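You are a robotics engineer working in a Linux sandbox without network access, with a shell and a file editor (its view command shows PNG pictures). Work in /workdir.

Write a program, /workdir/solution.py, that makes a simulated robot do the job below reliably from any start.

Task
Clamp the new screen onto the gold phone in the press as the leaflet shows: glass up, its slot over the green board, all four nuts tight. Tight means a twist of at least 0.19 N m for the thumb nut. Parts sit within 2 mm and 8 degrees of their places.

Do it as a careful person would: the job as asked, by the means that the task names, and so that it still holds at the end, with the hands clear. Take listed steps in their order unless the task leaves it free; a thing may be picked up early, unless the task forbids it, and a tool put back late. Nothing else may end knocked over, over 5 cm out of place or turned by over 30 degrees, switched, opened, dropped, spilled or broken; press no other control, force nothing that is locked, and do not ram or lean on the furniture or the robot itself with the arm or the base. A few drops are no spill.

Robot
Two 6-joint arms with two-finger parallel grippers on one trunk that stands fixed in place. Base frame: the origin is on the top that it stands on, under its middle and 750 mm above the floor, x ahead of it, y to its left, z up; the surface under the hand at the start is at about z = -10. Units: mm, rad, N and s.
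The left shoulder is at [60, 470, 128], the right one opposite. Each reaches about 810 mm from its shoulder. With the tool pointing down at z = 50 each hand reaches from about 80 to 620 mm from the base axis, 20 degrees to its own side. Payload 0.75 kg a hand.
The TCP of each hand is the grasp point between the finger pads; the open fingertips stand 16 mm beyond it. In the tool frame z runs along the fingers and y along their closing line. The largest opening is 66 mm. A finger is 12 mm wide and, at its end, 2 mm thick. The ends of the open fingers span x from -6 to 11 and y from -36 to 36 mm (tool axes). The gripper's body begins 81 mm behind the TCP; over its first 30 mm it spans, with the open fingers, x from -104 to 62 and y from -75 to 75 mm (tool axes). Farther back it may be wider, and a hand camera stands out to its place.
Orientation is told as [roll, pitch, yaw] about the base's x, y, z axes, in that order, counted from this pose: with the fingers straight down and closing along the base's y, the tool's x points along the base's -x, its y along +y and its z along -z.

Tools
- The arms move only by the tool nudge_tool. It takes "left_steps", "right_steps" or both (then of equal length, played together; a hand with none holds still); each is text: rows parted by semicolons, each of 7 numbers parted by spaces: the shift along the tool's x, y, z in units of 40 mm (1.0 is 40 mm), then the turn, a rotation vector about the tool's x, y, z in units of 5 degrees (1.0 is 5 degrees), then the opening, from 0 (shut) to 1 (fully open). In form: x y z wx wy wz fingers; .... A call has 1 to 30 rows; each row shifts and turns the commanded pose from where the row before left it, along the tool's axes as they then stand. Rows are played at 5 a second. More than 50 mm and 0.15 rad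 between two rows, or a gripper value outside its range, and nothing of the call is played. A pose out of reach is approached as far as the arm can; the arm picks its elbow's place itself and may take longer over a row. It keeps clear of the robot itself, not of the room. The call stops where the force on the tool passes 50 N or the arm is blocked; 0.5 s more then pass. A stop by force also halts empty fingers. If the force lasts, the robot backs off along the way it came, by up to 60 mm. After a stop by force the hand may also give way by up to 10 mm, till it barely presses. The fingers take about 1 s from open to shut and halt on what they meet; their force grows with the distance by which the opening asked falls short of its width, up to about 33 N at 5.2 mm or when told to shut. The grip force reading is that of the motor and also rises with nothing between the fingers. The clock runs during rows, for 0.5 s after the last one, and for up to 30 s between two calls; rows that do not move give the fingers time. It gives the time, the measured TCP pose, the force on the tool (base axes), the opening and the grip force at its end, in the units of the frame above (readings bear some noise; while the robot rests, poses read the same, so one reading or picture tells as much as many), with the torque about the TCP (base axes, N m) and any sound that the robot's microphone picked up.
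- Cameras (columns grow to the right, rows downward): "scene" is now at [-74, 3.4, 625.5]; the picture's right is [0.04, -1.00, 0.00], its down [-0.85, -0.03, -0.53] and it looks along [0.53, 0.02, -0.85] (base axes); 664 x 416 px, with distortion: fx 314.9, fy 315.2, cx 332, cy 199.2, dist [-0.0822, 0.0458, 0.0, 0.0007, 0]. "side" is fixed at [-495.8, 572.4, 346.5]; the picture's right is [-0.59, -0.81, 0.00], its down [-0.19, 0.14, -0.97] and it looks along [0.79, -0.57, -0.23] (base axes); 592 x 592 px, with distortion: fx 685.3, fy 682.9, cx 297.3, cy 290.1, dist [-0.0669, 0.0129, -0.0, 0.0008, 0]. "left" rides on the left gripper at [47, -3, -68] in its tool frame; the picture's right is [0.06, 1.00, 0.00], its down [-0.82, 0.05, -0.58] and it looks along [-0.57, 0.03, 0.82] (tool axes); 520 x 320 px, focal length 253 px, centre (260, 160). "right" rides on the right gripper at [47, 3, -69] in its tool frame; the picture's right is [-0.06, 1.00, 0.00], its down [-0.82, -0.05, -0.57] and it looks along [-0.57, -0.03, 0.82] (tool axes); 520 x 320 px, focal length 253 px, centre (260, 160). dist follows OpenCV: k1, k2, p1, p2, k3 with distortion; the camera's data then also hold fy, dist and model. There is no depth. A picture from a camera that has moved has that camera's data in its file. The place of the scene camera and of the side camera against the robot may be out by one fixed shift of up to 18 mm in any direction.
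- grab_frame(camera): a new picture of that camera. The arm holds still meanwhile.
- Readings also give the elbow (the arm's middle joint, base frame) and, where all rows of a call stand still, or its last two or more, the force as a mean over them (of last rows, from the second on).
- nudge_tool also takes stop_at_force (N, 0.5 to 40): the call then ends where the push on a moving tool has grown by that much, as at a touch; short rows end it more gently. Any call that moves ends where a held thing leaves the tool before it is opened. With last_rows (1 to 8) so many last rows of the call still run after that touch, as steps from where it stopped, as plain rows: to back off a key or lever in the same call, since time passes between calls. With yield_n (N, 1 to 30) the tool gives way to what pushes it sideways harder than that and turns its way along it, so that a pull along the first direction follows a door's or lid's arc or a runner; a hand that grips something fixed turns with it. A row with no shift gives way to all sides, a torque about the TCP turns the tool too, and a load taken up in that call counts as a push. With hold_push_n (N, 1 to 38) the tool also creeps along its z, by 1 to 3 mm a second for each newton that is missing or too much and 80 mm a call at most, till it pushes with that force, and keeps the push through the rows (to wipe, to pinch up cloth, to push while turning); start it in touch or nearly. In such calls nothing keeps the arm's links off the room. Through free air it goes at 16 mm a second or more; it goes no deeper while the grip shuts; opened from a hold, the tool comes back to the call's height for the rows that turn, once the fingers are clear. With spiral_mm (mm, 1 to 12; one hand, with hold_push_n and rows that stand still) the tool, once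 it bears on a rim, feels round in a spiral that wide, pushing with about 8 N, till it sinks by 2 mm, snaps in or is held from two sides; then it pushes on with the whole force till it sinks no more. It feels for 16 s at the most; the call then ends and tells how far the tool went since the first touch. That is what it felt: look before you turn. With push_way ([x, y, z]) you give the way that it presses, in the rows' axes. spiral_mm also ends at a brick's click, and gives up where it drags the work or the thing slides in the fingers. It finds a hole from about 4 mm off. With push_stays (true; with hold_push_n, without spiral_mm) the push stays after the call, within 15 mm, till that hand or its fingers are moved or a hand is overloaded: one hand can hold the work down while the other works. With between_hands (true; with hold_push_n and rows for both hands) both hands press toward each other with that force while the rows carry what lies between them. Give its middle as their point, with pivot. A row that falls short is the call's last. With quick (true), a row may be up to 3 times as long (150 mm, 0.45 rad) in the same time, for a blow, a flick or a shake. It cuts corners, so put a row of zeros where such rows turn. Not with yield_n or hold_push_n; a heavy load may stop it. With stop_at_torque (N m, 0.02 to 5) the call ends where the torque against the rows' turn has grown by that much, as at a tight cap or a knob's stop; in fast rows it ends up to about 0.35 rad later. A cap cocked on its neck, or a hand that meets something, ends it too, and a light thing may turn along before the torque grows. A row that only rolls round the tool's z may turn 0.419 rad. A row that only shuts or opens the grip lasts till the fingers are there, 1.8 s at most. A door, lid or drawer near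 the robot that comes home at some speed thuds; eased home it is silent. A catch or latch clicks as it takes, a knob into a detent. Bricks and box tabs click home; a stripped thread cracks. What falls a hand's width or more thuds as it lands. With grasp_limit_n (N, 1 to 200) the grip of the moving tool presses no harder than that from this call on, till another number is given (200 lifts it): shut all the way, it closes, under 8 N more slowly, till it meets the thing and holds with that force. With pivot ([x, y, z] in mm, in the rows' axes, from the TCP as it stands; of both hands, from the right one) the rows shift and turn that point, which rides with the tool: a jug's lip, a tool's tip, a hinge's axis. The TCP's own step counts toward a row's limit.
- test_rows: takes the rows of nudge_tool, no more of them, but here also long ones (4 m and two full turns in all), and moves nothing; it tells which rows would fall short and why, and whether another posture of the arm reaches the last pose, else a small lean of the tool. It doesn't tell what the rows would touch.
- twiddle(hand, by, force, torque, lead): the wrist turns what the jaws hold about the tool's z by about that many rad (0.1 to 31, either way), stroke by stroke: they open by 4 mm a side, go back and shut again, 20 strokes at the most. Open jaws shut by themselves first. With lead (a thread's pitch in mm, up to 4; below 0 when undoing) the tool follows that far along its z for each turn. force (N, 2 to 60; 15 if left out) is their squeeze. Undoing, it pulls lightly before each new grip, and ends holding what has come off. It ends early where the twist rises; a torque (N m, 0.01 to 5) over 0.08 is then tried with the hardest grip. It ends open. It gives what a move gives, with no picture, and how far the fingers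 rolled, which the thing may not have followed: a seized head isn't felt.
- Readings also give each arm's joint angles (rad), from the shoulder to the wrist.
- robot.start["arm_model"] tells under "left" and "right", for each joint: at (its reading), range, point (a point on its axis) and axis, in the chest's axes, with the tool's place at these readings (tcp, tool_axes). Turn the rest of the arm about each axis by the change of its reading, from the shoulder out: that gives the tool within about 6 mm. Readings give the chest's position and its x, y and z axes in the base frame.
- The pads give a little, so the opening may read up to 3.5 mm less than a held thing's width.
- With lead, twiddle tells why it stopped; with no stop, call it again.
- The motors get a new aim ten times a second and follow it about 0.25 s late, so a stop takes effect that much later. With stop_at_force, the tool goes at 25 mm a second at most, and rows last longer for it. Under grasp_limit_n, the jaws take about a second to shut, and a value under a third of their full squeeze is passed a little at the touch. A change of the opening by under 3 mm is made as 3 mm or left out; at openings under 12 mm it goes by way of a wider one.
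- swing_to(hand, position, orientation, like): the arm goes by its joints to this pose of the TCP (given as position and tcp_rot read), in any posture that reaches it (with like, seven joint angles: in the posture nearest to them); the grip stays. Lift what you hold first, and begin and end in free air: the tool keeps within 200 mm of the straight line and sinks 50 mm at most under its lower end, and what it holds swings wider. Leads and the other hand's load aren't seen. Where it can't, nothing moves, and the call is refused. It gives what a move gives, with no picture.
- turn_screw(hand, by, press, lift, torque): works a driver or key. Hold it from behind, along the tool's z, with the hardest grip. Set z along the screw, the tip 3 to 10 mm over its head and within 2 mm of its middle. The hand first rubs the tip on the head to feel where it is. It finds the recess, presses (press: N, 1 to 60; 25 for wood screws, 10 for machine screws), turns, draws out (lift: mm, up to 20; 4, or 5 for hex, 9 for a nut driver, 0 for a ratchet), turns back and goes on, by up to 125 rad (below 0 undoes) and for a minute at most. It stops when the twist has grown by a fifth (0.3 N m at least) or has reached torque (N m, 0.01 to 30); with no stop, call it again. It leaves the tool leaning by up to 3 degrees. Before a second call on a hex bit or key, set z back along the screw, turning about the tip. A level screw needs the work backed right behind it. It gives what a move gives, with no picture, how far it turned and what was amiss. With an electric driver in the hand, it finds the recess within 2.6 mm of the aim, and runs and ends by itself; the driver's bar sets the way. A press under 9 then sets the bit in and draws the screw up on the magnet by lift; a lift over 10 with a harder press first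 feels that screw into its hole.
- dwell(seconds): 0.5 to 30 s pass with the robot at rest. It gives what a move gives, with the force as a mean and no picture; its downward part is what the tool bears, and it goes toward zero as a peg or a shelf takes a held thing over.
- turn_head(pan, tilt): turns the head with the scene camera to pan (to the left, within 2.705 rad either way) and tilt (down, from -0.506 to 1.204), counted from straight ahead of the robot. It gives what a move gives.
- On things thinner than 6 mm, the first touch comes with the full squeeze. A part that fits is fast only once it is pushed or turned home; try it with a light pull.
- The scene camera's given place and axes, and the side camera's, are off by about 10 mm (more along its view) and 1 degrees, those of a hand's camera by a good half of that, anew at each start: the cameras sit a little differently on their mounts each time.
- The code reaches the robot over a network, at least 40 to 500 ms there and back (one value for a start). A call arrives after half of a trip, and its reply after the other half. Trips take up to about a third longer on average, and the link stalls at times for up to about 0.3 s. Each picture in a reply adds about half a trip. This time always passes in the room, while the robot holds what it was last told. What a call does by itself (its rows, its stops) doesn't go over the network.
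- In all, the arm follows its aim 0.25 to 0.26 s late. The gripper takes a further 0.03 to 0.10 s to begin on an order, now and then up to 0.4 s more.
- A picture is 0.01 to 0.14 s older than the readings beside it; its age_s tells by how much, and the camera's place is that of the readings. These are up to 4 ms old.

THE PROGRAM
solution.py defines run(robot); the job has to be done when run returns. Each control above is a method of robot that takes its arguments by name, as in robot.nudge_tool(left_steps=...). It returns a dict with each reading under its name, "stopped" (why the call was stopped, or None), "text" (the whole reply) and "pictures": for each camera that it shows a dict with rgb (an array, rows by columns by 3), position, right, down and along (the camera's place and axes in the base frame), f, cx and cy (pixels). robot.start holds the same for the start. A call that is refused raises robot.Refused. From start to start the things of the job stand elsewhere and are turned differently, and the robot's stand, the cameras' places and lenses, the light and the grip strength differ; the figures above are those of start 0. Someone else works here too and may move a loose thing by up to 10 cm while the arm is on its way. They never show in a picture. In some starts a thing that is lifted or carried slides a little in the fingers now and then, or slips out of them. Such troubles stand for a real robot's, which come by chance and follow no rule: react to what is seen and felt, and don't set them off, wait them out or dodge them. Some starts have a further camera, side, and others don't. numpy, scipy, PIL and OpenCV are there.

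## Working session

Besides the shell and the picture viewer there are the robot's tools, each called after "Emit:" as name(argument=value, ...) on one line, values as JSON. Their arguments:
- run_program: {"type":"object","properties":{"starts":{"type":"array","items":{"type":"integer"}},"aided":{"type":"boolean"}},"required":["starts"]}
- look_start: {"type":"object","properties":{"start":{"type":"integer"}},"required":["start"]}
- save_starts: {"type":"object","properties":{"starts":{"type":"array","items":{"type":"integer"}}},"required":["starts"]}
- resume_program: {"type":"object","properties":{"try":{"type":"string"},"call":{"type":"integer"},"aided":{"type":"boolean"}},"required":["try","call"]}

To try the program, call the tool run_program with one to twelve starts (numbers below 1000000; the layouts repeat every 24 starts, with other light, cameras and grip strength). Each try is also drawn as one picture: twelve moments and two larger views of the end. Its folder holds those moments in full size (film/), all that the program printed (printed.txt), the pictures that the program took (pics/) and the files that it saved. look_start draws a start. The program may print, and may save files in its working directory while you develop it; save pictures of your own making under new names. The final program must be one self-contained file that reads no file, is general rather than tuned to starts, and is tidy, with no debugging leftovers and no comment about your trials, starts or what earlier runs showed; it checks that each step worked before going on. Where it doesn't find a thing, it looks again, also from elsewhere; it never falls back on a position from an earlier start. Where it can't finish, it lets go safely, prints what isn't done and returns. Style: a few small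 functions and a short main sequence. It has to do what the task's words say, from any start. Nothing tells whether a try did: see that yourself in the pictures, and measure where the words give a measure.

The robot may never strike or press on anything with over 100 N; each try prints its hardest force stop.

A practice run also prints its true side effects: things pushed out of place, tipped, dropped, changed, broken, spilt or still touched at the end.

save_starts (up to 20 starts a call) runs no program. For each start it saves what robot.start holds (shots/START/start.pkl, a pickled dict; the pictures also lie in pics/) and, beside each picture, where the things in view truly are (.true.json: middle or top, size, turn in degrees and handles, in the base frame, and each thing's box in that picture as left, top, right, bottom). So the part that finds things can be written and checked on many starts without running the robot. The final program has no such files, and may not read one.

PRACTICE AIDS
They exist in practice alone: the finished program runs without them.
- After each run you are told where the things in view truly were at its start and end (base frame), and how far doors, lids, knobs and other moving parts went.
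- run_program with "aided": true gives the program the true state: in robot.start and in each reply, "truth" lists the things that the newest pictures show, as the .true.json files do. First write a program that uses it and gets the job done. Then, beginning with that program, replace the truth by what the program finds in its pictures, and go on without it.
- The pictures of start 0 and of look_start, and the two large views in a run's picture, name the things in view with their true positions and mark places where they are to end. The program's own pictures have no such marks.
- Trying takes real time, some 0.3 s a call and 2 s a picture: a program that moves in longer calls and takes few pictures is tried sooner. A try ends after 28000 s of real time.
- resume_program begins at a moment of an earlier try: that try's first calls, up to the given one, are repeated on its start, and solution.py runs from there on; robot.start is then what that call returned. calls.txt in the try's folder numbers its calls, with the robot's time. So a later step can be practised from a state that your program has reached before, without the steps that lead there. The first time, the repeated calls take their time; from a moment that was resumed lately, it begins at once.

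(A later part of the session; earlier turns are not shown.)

View /workdir/v/a.png

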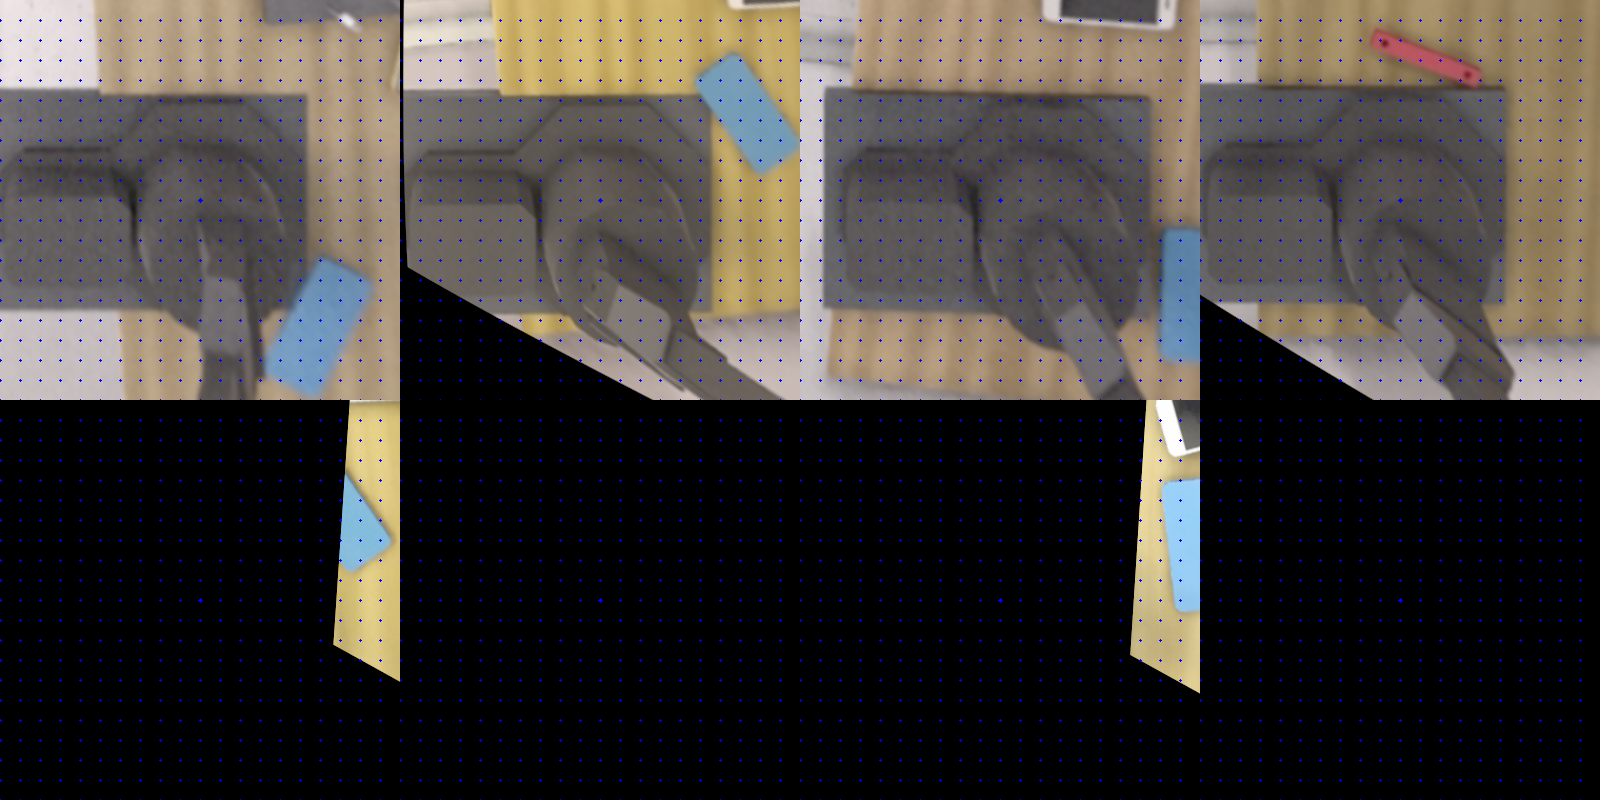

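```bash
cd /workdir && wc -l src/*.py && cat mk dev
```

```text
  534 src/a_core.py
   63 src/b_find.py
   98 src/c_calib.py
  190 src/d_world.py
  104 src/e_plan.py
  190 src/f_act.py
  115 src/g_nuts.py
   78 src/h_job.py
 1372 total
#!/bin/bash
# ./mk [extra files]: solution.py = src/*.py + extra
cd /workdir; cat src/*.py "$@" > solution.py; python -c "import ast;ast.parse(open('solution.py').read())" && wc -l solution.py
#!/bin/bash
# ./dev "stop=3,verbose=2" [extra.py]: solution.py with the development harness
cd /workdir; sed "s|^#CFG|CFG.update($1)|" x_dev.py > /tmp/x_dev.py; ./mk /tmp/x_dev.py $2
```

```bash
cd /workdir && cat src/a_core.py
```

```text
"""Clamp a new screen onto a phone in a screw press, in the order of the press's leaflet.

Lengths are in mm and angles in rad. Poses are 4 x 4 matrices. A part's frame lies at the middle of
its underside. A hand's frame lies between the fingertips, with z toward the wrist and x away from
the hand's camera. The kit's measures are nominal; their common scale is measured at each start.
"""
from collections import namedtuple
from contextlib import suppress
from itertools import islice, product

import cv2
import numpy as np
from numpy import pi
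from numpy.linalg import inv, norm
from scipy.linalg import block_diag
from scipy.optimize import least_squares
from scipy.spatial.transform import Rotation


class Trouble(Exception):
    """A step did not work out."""


# ---------------------------------------------------------------- poses

def pose(place=(0, 0, 0), turn=(0, 0, 0)):
    frame = np.eye(4)
    frame[:3, :3] = cv2.Rodrigues(np.array(turn, float))[0]
    frame[:3, 3] = place
    return frame


def level(place, yaw=0.0):
    return pose(place, (0, 0, yaw))


def from_axes(place, axes):
    return pose(place, Rotation.from_matrix(np.transpose(axes)).as_rotvec())


def twist(frame):
    return np.r_[frame[:3, 3], Rotation.from_matrix(frame[:3, :3]).as_rotvec()]


def apply(frame, points):
    return np.asarray(points) @ frame[:3, :3].T + frame[:3, 3]


def raised(frame, height):
    return pose((0, 0, height)) @ frame


def at_height(frame, height):
    return raised(frame, height - frame[2, 3])


def sized(frame, scale):
    return pose(frame[:3, 3] * (scale - 1)) @ frame


def bearing(vector):
    return np.arctan2(vector[1], vector[0])


def wrapped(angle):
    return (angle + pi) % (2 * pi) - pi


def apart(a, b):
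    return norm(a[:2, 3] - b[:2, 3])


def spread(*deviations):
    return np.diag(np.square(deviations))


# ---------------------------------------------------------------- shapes

DARK = np.array([-1, -1, -1]) / 3
GOLD = np.array([0.5, 0.3, -0.8])
BLUE = np.array([-0.5, -0.2, 0.7])
RED = np.array([0.8, -0.7, -0.1])
GREEN = np.array([-0.6, 0.8, -0.2])

DECK = 14
HOLES = [(68.5, 0), (50, 36), (50, -36), (-50, 36), (-50, -36), (-68.5, 0)]
STUDS = [(31, 48), (-31, -48), (31, -48), (-31, 48)]
STUD_TOP = 72
SLABS = {"phone": (124, 59, 8), "screen": (123.5, 58.5, 2.4), "pad": (123, 58, 6),
         "plate": (123, 58, 10), "bar": (122, 18, 10), "tray": (120, 74, 14), "press": (180, 124, DECK)}
ROUNDS = {"peg": [(9, 5.8), (30, 5.8), (36, 3.6)], "washer": [(0, 9.9), (6, 9.9)],
          "nut": [(4, 12.9), (14, 12.9)]}
PIN = 2.8
TOPPLED = pose((-20, 0, 6), (0, pi / 2, 0))
SLOPE = pose(turn=(0, -pi / 3, 0))


def block(xs, ys, zs):
    return np.stack(np.meshgrid(xs, ys, zs), -1).reshape(-1, 3)


def ring(x, y, z, radius, count=24):
    turn = np.arange(count) * 2 * pi / count
    return np.c_[x + radius * np.cos(turn), y + radius * np.sin(turn), np.full(count, z)]


def oblong(length, width, z, radius=0.01, x=0.0):
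    turn = (np.arange(4)[:, None] + np.linspace(0, 1, 5)).ravel() * pi / 2
    signs = np.repeat([(1, 1), (-1, 1), (-1, -1), (1, -1)], 5, axis=0)
    corners = signs * (length / 2 - radius, width / 2 - radius) + (x, 0)
    return np.c_[corners + radius * np.c_[np.cos(turn), np.sin(turn)], np.full(20, z)]


def edges(line, colour, count, closed=True):
    """Rows of point, tangent and the colour that the line's left side has more of."""
    line = np.vstack([line, line[:1]]) if closed else np.array(line, float)
    steps = np.diff(line, axis=0)
    ends = np.cumsum(norm(steps, axis=1))
    along = (np.arange(count) + 0.5) / count * ends[-1]
    index = np.searchsorted(ends, along)
    tangents = steps[index] / norm(steps[index], axis=1, keepdims=True)
    points = line[index + 1] - tangents * (ends[index] - along)[:, None]
    return np.c_[points, tangents, np.tile(colour, (count, 1))]


def silhouette(points, eye):
    """The points that bound a convex body, anticlockwise as the eye sees them."""
    back = (eye - points.mean(0)) / norm(eye - points.mean(0))
    across = np.cross((0.1, 1, 0.2), back)
    rays = (points - eye) / ((eye - points) @ back)[:, None]
    plane = np.c_[rays @ across, rays @ np.cross(back, across)]
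    return points[cv2.convexHull(np.float32(plane * 1000), returnPoints=False).ravel()]


def body(kind):
    if kind == "toppled peg":
        return apply(TOPPLED, np.vstack([body("peg"), ring(0, 0, 0, PIN)]))
    if kind in ROUNDS:
        return np.vstack([ring(0, 0, z, radius) for z, radius in ROUNDS[kind]])
    length, width, height = SLABS[kind]
    return np.vstack([oblong(length, width, z, 8 if 50 < width < 60 else 1) for z in (0, height)])


def press_edges(eye):
    rim = edges(oblong(180, 124, DECK), BLUE, 120)
    rim[np.cross(eye - rim[:, :3], rim[:, 3:6])[:, 2] > 0, 6:] -= 0.7 * DARK
    found = [rim, edges(oblong(116, 52, DECK + 2), DARK, 60)]
    found += [edges(ring(x, y, DECK, 2.95), DARK, 10) for x, y in HOLES]
    for x, y in STUDS:
        side = np.cross((0, 0, 1), eye - (x, y, 0))
        side *= 4.05 / norm(side)
        low, high = np.array([x, y, DECK + 35]), np.array([x, y, DECK + 47])
        found += [edges([low + side, high + side], -DARK, 5, False),
                  edges([high - side, low - side], -DARK, 5, False)]
    return found


def peg_edges(eye):
    pin = edges(silhouette(np.vstack([ring(0, 0, z, PIN) for z in (0.5, 9)]), eye), GOLD, 20)
    points = pin[:, :3]
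    crossing = points + (eye - points) * (9 - points[:, 2:]) / np.maximum(eye[2] - points[:, 2:], 1e-6)
    return [edges(silhouette(body("peg"), eye), GOLD, 48),
            pin[(points[:, 2] < 8) & (norm(crossing[:, :2], axis=1) > 6.5)]]


def outline(kind, eye):
    """The edges of a thing that an eye in its frame sees."""
    if kind == "press":
        return np.vstack(press_edges(eye))
    if kind == "peg":
        return np.vstack(peg_edges(eye))
    if kind == "toppled peg":
        rows = outline("peg", apply(inv(TOPPLED), eye))
        return np.c_[apply(TOPPLED, rows[:, :3]), rows[:, 3:6] @ TOPPLED[:3, :3].T, rows[:, 6:]]
    if kind == "leaflet":
        line = apply(SLOPE, [(150, 210, 0), (0, 210, 0), (0, -210, 0), (150, -210, 0)])
        return edges(line, BLUE - DARK, 70, False)
    if kind == "shaded washer":
        return edges(silhouette(body("washer"), eye), GOLD, 48)
    top = body(kind)[:, 2].max()
    face = body(kind)[body(kind)[:, 2] == top]
    if kind == "washer":
        found = [edges(face, GOLD - DARK, 48), edges(ring(0, 0, top, 4.3), DARK, 16)]
    elif kind == "nut":
        found = [edges(silhouette(body(kind), eye), DARK + BLUE, 48), edges(ring(0, 0, top, 4.25), DARK, 12)]
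    elif kind == "phone":
        found = [edges(oblong(118, 54, top, 6), 0.6 * DARK + BLUE, 60),
                 edges(oblong(67.5, 40.2, top, 1, -11.6), DARK, 32),
                 edges(oblong(22.7, 43.5, top, x=43.2), GREEN, 32)]
    elif kind == "screen":
        found = [edges(face, BLUE - DARK, 60), edges(oblong(92, 51.5, top), DARK, 60),
                 edges(oblong(2.6, 19, top, 1.2, 53.8), DARK, 14)]
    elif kind == "bar":
        found = [edges(silhouette(body(kind), eye), RED, 70)]
        found += [edges(ring(x, 0, top, 4.1), DARK, 12) for x in (-48, 48)]
    elif kind == "tray":
        found = [edges(face, -DARK, 50)]
        found += [edges(ring(x, y, top, 3.5), DARK, 6) for x in (-42, 0, 42) for y in (-21, 21)]
    else:
        found = [edges(face, BLUE - 0.4 * DARK * (kind == "plate"), 90)]
    return np.vstack(found)


def finger_corners(width, side, up):
    """A finger's section, up from its tip: near outer, near inner, far inner and far outer corner."""
    near, far = -8.25 - 0.2 * up, 1.7 + 0.362 * up
    inner, outer = side * (width / 2 + 0.1 * up), side * (width / 2 + 1.65 + 0.436 * up)
    return np.array([(near, outer, up), (near, inner, up), (far, inner, up), (far, outer, up)])


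def finger_edges(width):
    found = []
    for side in (1, -1):
        tip, root = finger_corners(width, side, 0), finger_corners(width, side, 36)
        for line, count in (([root[0], tip[0]], 24), (tip[1:3], 10), ([tip[2], root[2]], 24)):
            found.append(edges(line[::side], DARK, count, False))
    return np.vstack(found)


# ---------------------------------------------------------------- pictures

EDGE_BIAS = 0.25


class View:
    """A picture with the pose of its camera."""

    def __init__(self, picture, camera):
        self.rgb = cv2.GaussianBlur(np.float32(picture["rgb"]), (0, 0), 0.7) + 12
        self.log = np.log(self.rgb)
        self.camera = camera
        self.focal = np.array([picture["f"], picture.get("fy", picture["f"])])
        self.centre = np.array([picture["cx"], picture["cy"]]) - 0.5
        self.lens = picture.get("dist", (0, 0))
        self.free = np.zeros(self.rgb.shape[:2], np.float32)
        self.free[2:-2, 2:-2] = 1

    @property
    def eye(self):
        return self.camera[:3, 3]

    def pixels(self, points):
        local = apply(inv(self.camera), points)
        flat = local[..., :2] / np.maximum(local[..., 2:], 1)
        square = np.minimum((flat ** 2).sum(-1, keepdims=True), 2)
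        return flat * (1 + self.lens[0] * square + self.lens[1] * square ** 2) * self.focal + self.centre

    @staticmethod
    def read(image, pixels):
        """The image's values at these pixels; zero outside it."""
        spots = np.float32(pixels).reshape(-1, 2)
        padded = np.resize(spots, (len(spots) // 512 + 1, 512, 2))
        values = cv2.remap(image, padded, None, cv2.INTER_LINEAR).reshape(-1, *image.shape[2:])
        return values[:len(spots)].reshape(pixels.shape[:-1] + image.shape[2:])

    def hide(self, points):
        """Leaves what lies behind this convex body out of all fits."""
        hull = cv2.convexHull(np.int32(np.clip(self.pixels(points), -9999, 9999)))
        cv2.fillConvexPoly(self.free, hull, 0)
        cv2.polylines(self.free, [hull], True, 0, 7)

    def edge_gaps(self, spots, normals, colours, reach):
        """How far along each normal an edge lies, which spots are in view and which have an edge."""
        steps = np.arange(-reach - 1, reach + 1.1, 0.5)
        strip = self.read(self.rgb, spots[:, None] + steps[:, None] * normals[:, None])
        slope = (strip[:, :-2] - strip[:, 2:]) / (strip.mean(1, keepdims=True) + 1)
        strength, steps = np.einsum("nsc,nc->ns", slope, colours), steps[1:-1]
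        low, mid, high = strength[:, :-2], strength[:, 1:-1], strength[:, 2:]
        peaks = mid * (mid >= low) * (mid >= high) * np.exp(-0.5 * (steps[1:-1] / reach) ** 2)
        best = np.arange(len(spots)), peaks.argmax(1)
        shift = (low - high)[best] / np.minimum((low - 2 * mid + high)[best], -1e-9) / 4
        gaps = steps[1:-1][best[1]] + np.clip(shift, -0.5, 0.5)
        seen = self.read(self.free, spots) > 0.99
        return gaps, seen, seen & (peaks[best] > 0.02)

    def fit(self, shape, guess, doubt, slop, about=None):
        """The pose near the guess at which a shape's edges meet the picture's.

        doubt is the guess's covariance as a twist in its own frame, or in the frame `about`; slop is
        how far its edges may lie from their places. Also gives the share of the edges in view that
        are met, and the doubt that is left.
        """
        about = guess if about is None else about
        inside, prior, state = inv(about) @ guess, block_diag(inv(doubt), EDGE_BIAS ** -2), np.zeros(7)
        widest = max(slop * self.focal[0] / norm(self.eye - guess[:3, 3]), 2.5)

        def placed(x):
            return about @ pose(x[:3], x[3:6]) @ inside

        for reach in [*np.geomspace(widest, 2, 2 + int(2.5 * np.log(widest / 2))), 2]:
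            rows = shape(apply(inv(placed(state)), self.eye))
            spots = self.pixels(apply(placed(state), rows[:, :3]))
            along = self.pixels(apply(placed(state), rows[:, :3] + 0.1 * rows[:, 3:6])) - spots
            normals = along[:, ::-1] * (-1, 1) / (norm(along, axis=1, keepdims=True) + 1e-9)
            gaps, seen, found = self.edge_gaps(spots + state[6] * normals, normals, rows[:, 6:], reach)
            moved = [self.pixels(apply(placed(state + step), rows[:, :3])) for step in np.eye(7)[:6] * 1e-4]
            slopes = np.c_[((moved - spots) * normals).sum(-1).T * 1e4, np.ones(len(rows))]
            step = np.zeros(7)
            for _ in range(8):
                weights = found / (1 + ((gaps - slopes @ step) * 4 / reach) ** 2)
                weights *= 4 * min(1, 30 / (weights.sum() + 1))
                left = inv(slopes.T * weights @ slopes + prior)
                step = left @ (slopes.T * weights @ gaps - prior @ state)
            state += step
        met = found & (abs(gaps - slopes @ step) < 0.9)
        return placed(state), met.sum() / max(seen.sum(), 20, 0.1 * len(rows)), left[:6, :6]

    def match(self, shape, eye, places, yaws, gap):
        """Scores a shape, seen from this eye, at many level poses by the contrast across its edges."""
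        rows = shape(eye)
        inward = np.cross(eye - rows[:, :3], rows[:, 3:6])
        inward *= gap / norm(inward, axis=1, keepdims=True)
        pairs = np.array([rows[:, :3] + inward, rows[:, :3] - inward])
        scores, chosen = np.zeros(len(places)), np.arange(len(places))
        for stride in (5, 1):
            x, y, z = np.moveaxis(pairs[:, ::stride], -1, 0)
            for part in np.array_split(chosen, len(chosen) // 4000 + 1):
                cos, sin = np.cos(yaws[part, None, None]), np.sin(yaws[part, None, None])
                turned = np.stack([cos * x - sin * y, sin * x + cos * y, z + 0 * cos], -1)
                spots = self.pixels(turned + places[part, None, None])
                values, seen = self.read(self.log, spots), self.read(self.free, spots).min(1) > 0.99
                contrast = np.tanh(((values[:, 0] - values[:, 1]) * rows[::stride, 6:]).sum(-1) / 0.2)
                scores[part] = (contrast * seen).sum(1) / np.maximum(seen.sum(1), 0.7 * x.shape[1])
            chosen = np.argsort(-scores)[:1500] if stride > 1 else chosen[np.argsort(-scores[chosen])]
        return [(level(places[index], yaws[index]), scores[index]) for index in chosen]


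# ---------------------------------------------------------------- arms

TIPS = pose((0, 0, 16), (0, pi, 0))
MOUNTS = {"left": pose((46.2, -3.08, -68.62), (-0.4901, -0.4617, 1.4593)),
          "right": pose((46.1, 2.78, -67.53), (-0.4689, -0.4979, 1.5741))}
FULL_OPENING = 66
WRIST = (0, 0, 216)
SPAN = 599


def hide_fingers(view, hand, width):
    for side in (1, -1):
        corners = [finger_corners(width, side, up) for up in (0, 45)]
        view.hide(apply(hand, np.vstack(corners + [corners[1] + (-8, 0, 5)])))
        view.hide(apply(hand, block((-22, 16), side * (width / 2 + np.array([8, 34])), (56, 85))))


def camera_of(picture):
    return from_axes(picture["position"], [picture[axis] for axis in ("right", "down", "along")])


class Arm:
    """An arm with the errors of its joints' zeros and of its camera's mount taken out."""

    def __init__(self, robot, name):
        model, used = robot.start["arm_model"][name], [0, 1, 3, 4, 5, 6]
        chest = np.array(robot.start["chest position"])
        self.robot, self.name, self.side = robot, name, 1 if name == "left" else -1
        self.zero, self.axes = np.array(model["at"])[used], np.array(model["axis"])[used]
        self.axes /= norm(self.axes, axis=1, keepdims=True)
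        self.pivots = np.array(model["point"])[used] + chest
        self.home = from_axes(model["tcp"] + chest, model["tool_axes"]) @ TIPS
        self.mount = inv(TIPS) @ MOUNTS[name]
        self.limits = np.array(model["range"])[used]
        self.offsets, self.lead, self.opening = np.zeros(6), np.zeros(6), FULL_OPENING
        self.note(robot.start)

    def forward(self, joints):
        """The hand's pose at these joint angles, and its Jacobian."""
        frame, axes, pivots = np.eye(4), [], []
        for axis, pivot, angle in zip(self.axes, self.pivots, joints - self.zero):
            axes.append(frame[:3, :3] @ axis)
            pivots.append(apply(frame, pivot))
            frame = frame @ pose(pivot, axis * angle) @ pose(-pivot)
        frame = frame @ self.home
        return frame, np.c_[np.cross(axes, frame[:3, 3] - pivots), axes].T

    def solve(self, target, joints):
        for _ in range(30):
            frame, jacobian = self.forward(joints)
            step = np.linalg.solve(jacobian, np.r_[(target - frame)[:3, 3], twist(target @ inv(frame))[3:]])
            joints = joints + step / max(1, abs(step).max() / 0.3)
            if abs(step).max() < 1e-5:
                return joints
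        raise Trouble("a pose is out of the %s arm's reach" % self.name)

    def note(self, reply):
        place, angles = reply[self.name + "_position"], reply[self.name + "_tcp_rot"]
        tool = pose(place, Rotation.from_euler("xyz", angles).as_rotvec()) @ pose(turn=(0, pi, 0))
        self.joints = self.solve(tool @ TIPS, np.delete(reply[self.name + "_joint angles"], 2))
        self.width, self.stopped = reply[self.name + "_width"], reply.get("stopped")
        self.support, self.torque = reply[self.name + "_wrist_force"][2], reply[self.name + "_wrist_torque"][2]

    @property
    def hand(self):
        return self.forward(self.joints + self.offsets)[0]

    def outward(self, frame):
        """The way from the shoulder to the wrist with the hand at this pose."""
        return apply(frame, WRIST) - self.pivots[1]

    def within_reach(self, frame):
        """This pose, drawn toward the shoulder or pushed from it as far as the arm needs."""
        way = self.outward(frame)
        radius = np.clip(norm(way[:2]), 170, np.sqrt(max(SPAN ** 2 - way[2] ** 2, 0)))
        return pose((*way[:2] * (radius / norm(way[:2]) - 1), 0)) @ frame

    def posture(self, frame):
        """The motor angles that put the hand at this pose."""
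        joints = self.solve(frame, np.array([bearing(self.outward(frame)), 0.4, 1.4, 0, 1.4, 0]))
        return wrapped(joints - self.offsets)

    def reaches(self, frame):
        """Whether the arm can hold this pose clear of its joints' limits and of a straight wrist."""
        if norm(self.outward(frame)) > SPAN + 2 or norm(self.outward(frame)[:2]) < 120:
            return False
        try:
            joints = self.posture(frame)
        except Trouble:
            return False
        inside = (self.limits[:, 0] + 0.07 < joints) & (joints < self.limits[:, 1] - 0.07)
        return inside.all() and joints[2] > 0.3 and abs(joints[3]) < 1.7 and joints[4] > 0.4

    def viewpoint(self, point, height, back, swing=0.0):
        """A pose that shows a point between the fingers, from about this far above and back from it."""
        place = apply(level(point, bearing(point - self.pivots[1]) + swing), (-back, 0, height))
        for _ in range(4):
            way = point - place
            pitch = 0.4 - np.arctan2(norm(way[:2]), height)
            frame = self.within_reach(level(place, bearing(way)) @ pose(turn=(0, pitch, 0)))
            place = frame[:3, 3]
        return frame

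    def slack(self):
        """How far each joint's command has to lead it before friction lets it move."""
        stretch = (norm(self.outward(self.hand)[:2]) / 575) ** 2
        return np.array([3.5, 3 + 15 * stretch, 7 + 6 * stretch, 1.5, 1.5, 4]) / 1000

    def route(self, joints, target, pace):
        """Motor angles along a straight line; the wrist rolls the way that stays within its range."""
        start, goal = self.forward(joints + self.offsets)[0], self.posture(target)
        roll = goal[5] - joints[5]
        end = self.forward(np.r_[goal[:5], joints[5]] + self.offsets)[0]
        shift, turn = (end - start)[:3, 3], twist(inv(start) @ end)[3:]
        count = int(np.ceil(1.25 * max(norm(shift) / pace, (norm(turn) + abs(roll)) / 0.125) + 1e-9))
        path, joints = [], joints + self.offsets
        for share in np.arange(1, count + 1) / count:
            share -= np.sin(2 * pi * share) / (8 * pi)
            joints = self.solve(pose(shift * share) @ start @ pose(turn=turn * share), joints)
            path.append(joints - self.offsets + np.eye(6)[5] * roll * share)
        return path

    def row(self, start, end):
        """The step between two sets of motor angles, in nudge_tool's units."""
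        tools = [self.forward(joints)[0] @ inv(TIPS) for joints in (start, end)]
        return twist(inv(tools[0]) @ tools[1]) / np.repeat([40, np.radians(5)], 3)

    def send(self, rows, aim, options):
        text = "; ".join(" ".join("%.5f" % value for value in row) for row in rows)
        self.note(self.robot.nudge_tool(**{self.name + "_steps": text}, **options))
        self.lead = np.zeros(6) if self.stopped else aim - self.joints

    def play(self, aims, **options):
        """Leads the joints' commands through these angles, from the present command on."""
        path = [self.joints + self.lead]
        for aim in aims:
            shift, turn = norm(self.row(path[-1], aim).reshape(2, 3), axis=1)
            path += list(np.linspace(path[-1], aim, 2 + int(max(shift / 1.2, turn / 1.65)))[1:])
        for start in range(0, len(path) - 1, 30):
            part = path[start:start + 31]
            rows = [(*self.row(a, b), self.opening / FULL_OPENING) for a, b in zip(part, part[1:])]
            self.send(rows, part[-1], options)
            if self.stopped:
                break

    def push(self, *targets, pace=35, **options):
        """Moves along straight lines, on which the hand may meet something."""
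        slack, path, lead, aims = self.slack(), [self.joints], self.lead, []
        for target in targets:
            path += self.route(path[-1], target, pace)
        for start, end in zip(path, path[1:]):
            lead = np.clip(lead + 8 * (end - start), -slack, slack)
            aims += [end + lead] if aims else [start + lead, end + lead]
        self.play(aims + aims[-1:] * 3, **options)
        return lead

    def move(self, *targets, pace=35):
        """Moves through free air, where nothing but friction keeps the joints from their commands."""
        self.lead = self.push(*targets, pace=pace)
        if self.stopped:
            raise Trouble("the %s arm was stopped: %s" % (self.name, self.stopped))

    def travel(self, target, height):
        """Goes to a pose, crossing the table no lower than this height."""
        ends = [self.within_reach(at_height(frame, height)) for frame in (self.hand, target) if frame[2, 3] < height - 5]
        self.move(*ends, target)

    def trim(self, target, point):
        """Brings a point of the hand's frame over its place at the target, by the wrist alone."""
        frame, jacobian = self.forward(self.joints + self.offsets)
        lever = frame[:3, :3] @ point
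        slopes = (jacobian[:3] + np.cross(jacobian[3:].T, lever).T)[:2, 3:5]
        step = np.zeros(6)
        step[3:5] = np.linalg.solve(slopes, (apply(target, point) - apply(frame, point))[:2])
        lead = self.lead
        self.play([self.joints + lead + step] * 3)
        self.lead = lead
        self.snap()

    def ease(self):
        """Takes the push out of the joints' commands."""
        self.play([self.joints])

    def grip(self, opening, **options):
        self.opening = min(opening, FULL_OPENING)
        self.play([self.joints + self.lead] * 2, **options)

    def turn(self, *stages, **options):
        """Rolls the wrist clockwise in stages, each an opening of the fingers and an angle."""
        rows, aim = [], self.joints + self.lead
        for self.opening, angle in stages:
            count = int(abs(angle) / 0.415) + 1
            rows += [(0, 0, 0, 0, 0, np.degrees(step) / 5, self.opening / FULL_OPENING)
                     for step in [0] + [angle / count] * count]
            aim[5] -= self.side * angle
        self.send(rows, aim, options)

    def snap(self):
        """A picture from the hand; its camera's place also gives the finest reading of the joints."""
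        picture = self.robot.grab_frame(camera=self.name)["pictures"][self.name]
        self.joints = self.solve(camera_of(picture) @ inv(MOUNTS[self.name]) @ TIPS, self.joints)
        return picture

    def look(self):
        view = View(self.snap(), self.hand @ self.mount)
        hide_fingers(view, self.hand, self.width)
        return view
```

```bash
cd /workdir && cat src/b_find.py
```

```text
# ---------------------------------------------------------------- finding things

HOLDER = 11


def scaled(kind, scale):
    return lambda eye: outline(kind, eye / scale) * np.r_[np.ones(3) * scale, np.ones(6)]


def seeds(view, kind, height, step):
    """Places on the table whose colour in the view suits this kind of thing."""
    x, y = np.mgrid[-60:660:step, -680:480:step]
    places = np.stack([x, y, np.full(x.shape, height)], -1)
    spots = view.pixels(places + (0, 0, 20 if kind == "peg" else 8))
    farthest = view.eye[2] * (1.2 if kind == "toppled peg" else 1.6)
    seen = (view.read(view.free, spots) > 0.99) & (norm(places - view.eye, axis=-1) < farthest)
    if not seen.any():
        return places[seen]
    red, green, blue = np.moveaxis(view.read(view.log, spots), -1, 0)
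    warmth, wood = red - blue, np.median((red - blue)[seen])
    suits = {"peg": warmth > wood + 0.35, "toppled peg": warmth > wood + 0.3, "washer": warmth > wood + 0.1,
             "pad": warmth < -0.35, "bar": red - green > 0.55, "leaflet": x > 350,
             "tray": (warmth > 0.2) & (red > np.median(red[seen]))}.get(kind, abs(warmth) < 0.3)
    size = {"press": 80, "bar": 10, "peg": 6, "toppled peg": 8, "washer": 18, "nut": 20}.get(kind, 40)
    share = cv2.blur(np.float32(suits & seen), (size // step, size // step))
    return places[share > (0.35 if size < 30 else 0.6)]


def likely_poses(view, kind, scale, height, step, count):
    """Level poses at this height at which the view may show a kind of thing, best first."""
    places = seeds(view, kind, height, step)
    if kind in ROUNDS:
        eye, yaws = np.array([200, 0, 330]), bearing((view.eye - places).T)
    else:
        turns = {"leaflet": np.arange(-0.6, 0.6, 0.04), "toppled peg": np.arange(0, 2 * pi, 0.2)}.get(
            kind, np.arange(0, 2 * pi if kind in ("phone", "screen") else pi, step / 60))
        eye, yaws = np.array([0, 0, 2000]), np.tile(turns, len(places))
        places = np.repeat(places, len(turns), axis=0)
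    found = []
    for frame, score in view.match(scaled(kind, scale), eye, places, yaws, 0.8 * step):
        if score > 0.25 and len(found) < count and all(apart(frame, other) > 12 for other in found):
            found.append(frame)
    return found


def contrast(view, shape, frame):
    return view.match(shape, apply(inv(frame), view.eye), frame[None, :3, 3], bearing(frame[:, :1]), 2)[0][1]


def sight_press(view, table):
    """The press in a view whose camera's pose and the kit's scale are only roughly known."""
    fits = []
    for scale in (0.8, 0.88, 0.96, 1.05, 1.15):
        shape = scaled("press", scale)
        for guess in likely_poses(view, "press", scale, table, 10, 2):
            frame, share, _ = view.fit(shape, guess, spread(15, 15, 20, 0.06, 0.06, 0.1), 12)
            if share > 0.6 and contrast(view, shape, frame) > 0.25:
                fits.append((share, frame, scale))
    if not fits:
        raise Trouble("the press is not in view")
    return max(fits, key=lambda fit: fit[0])[1:]
```

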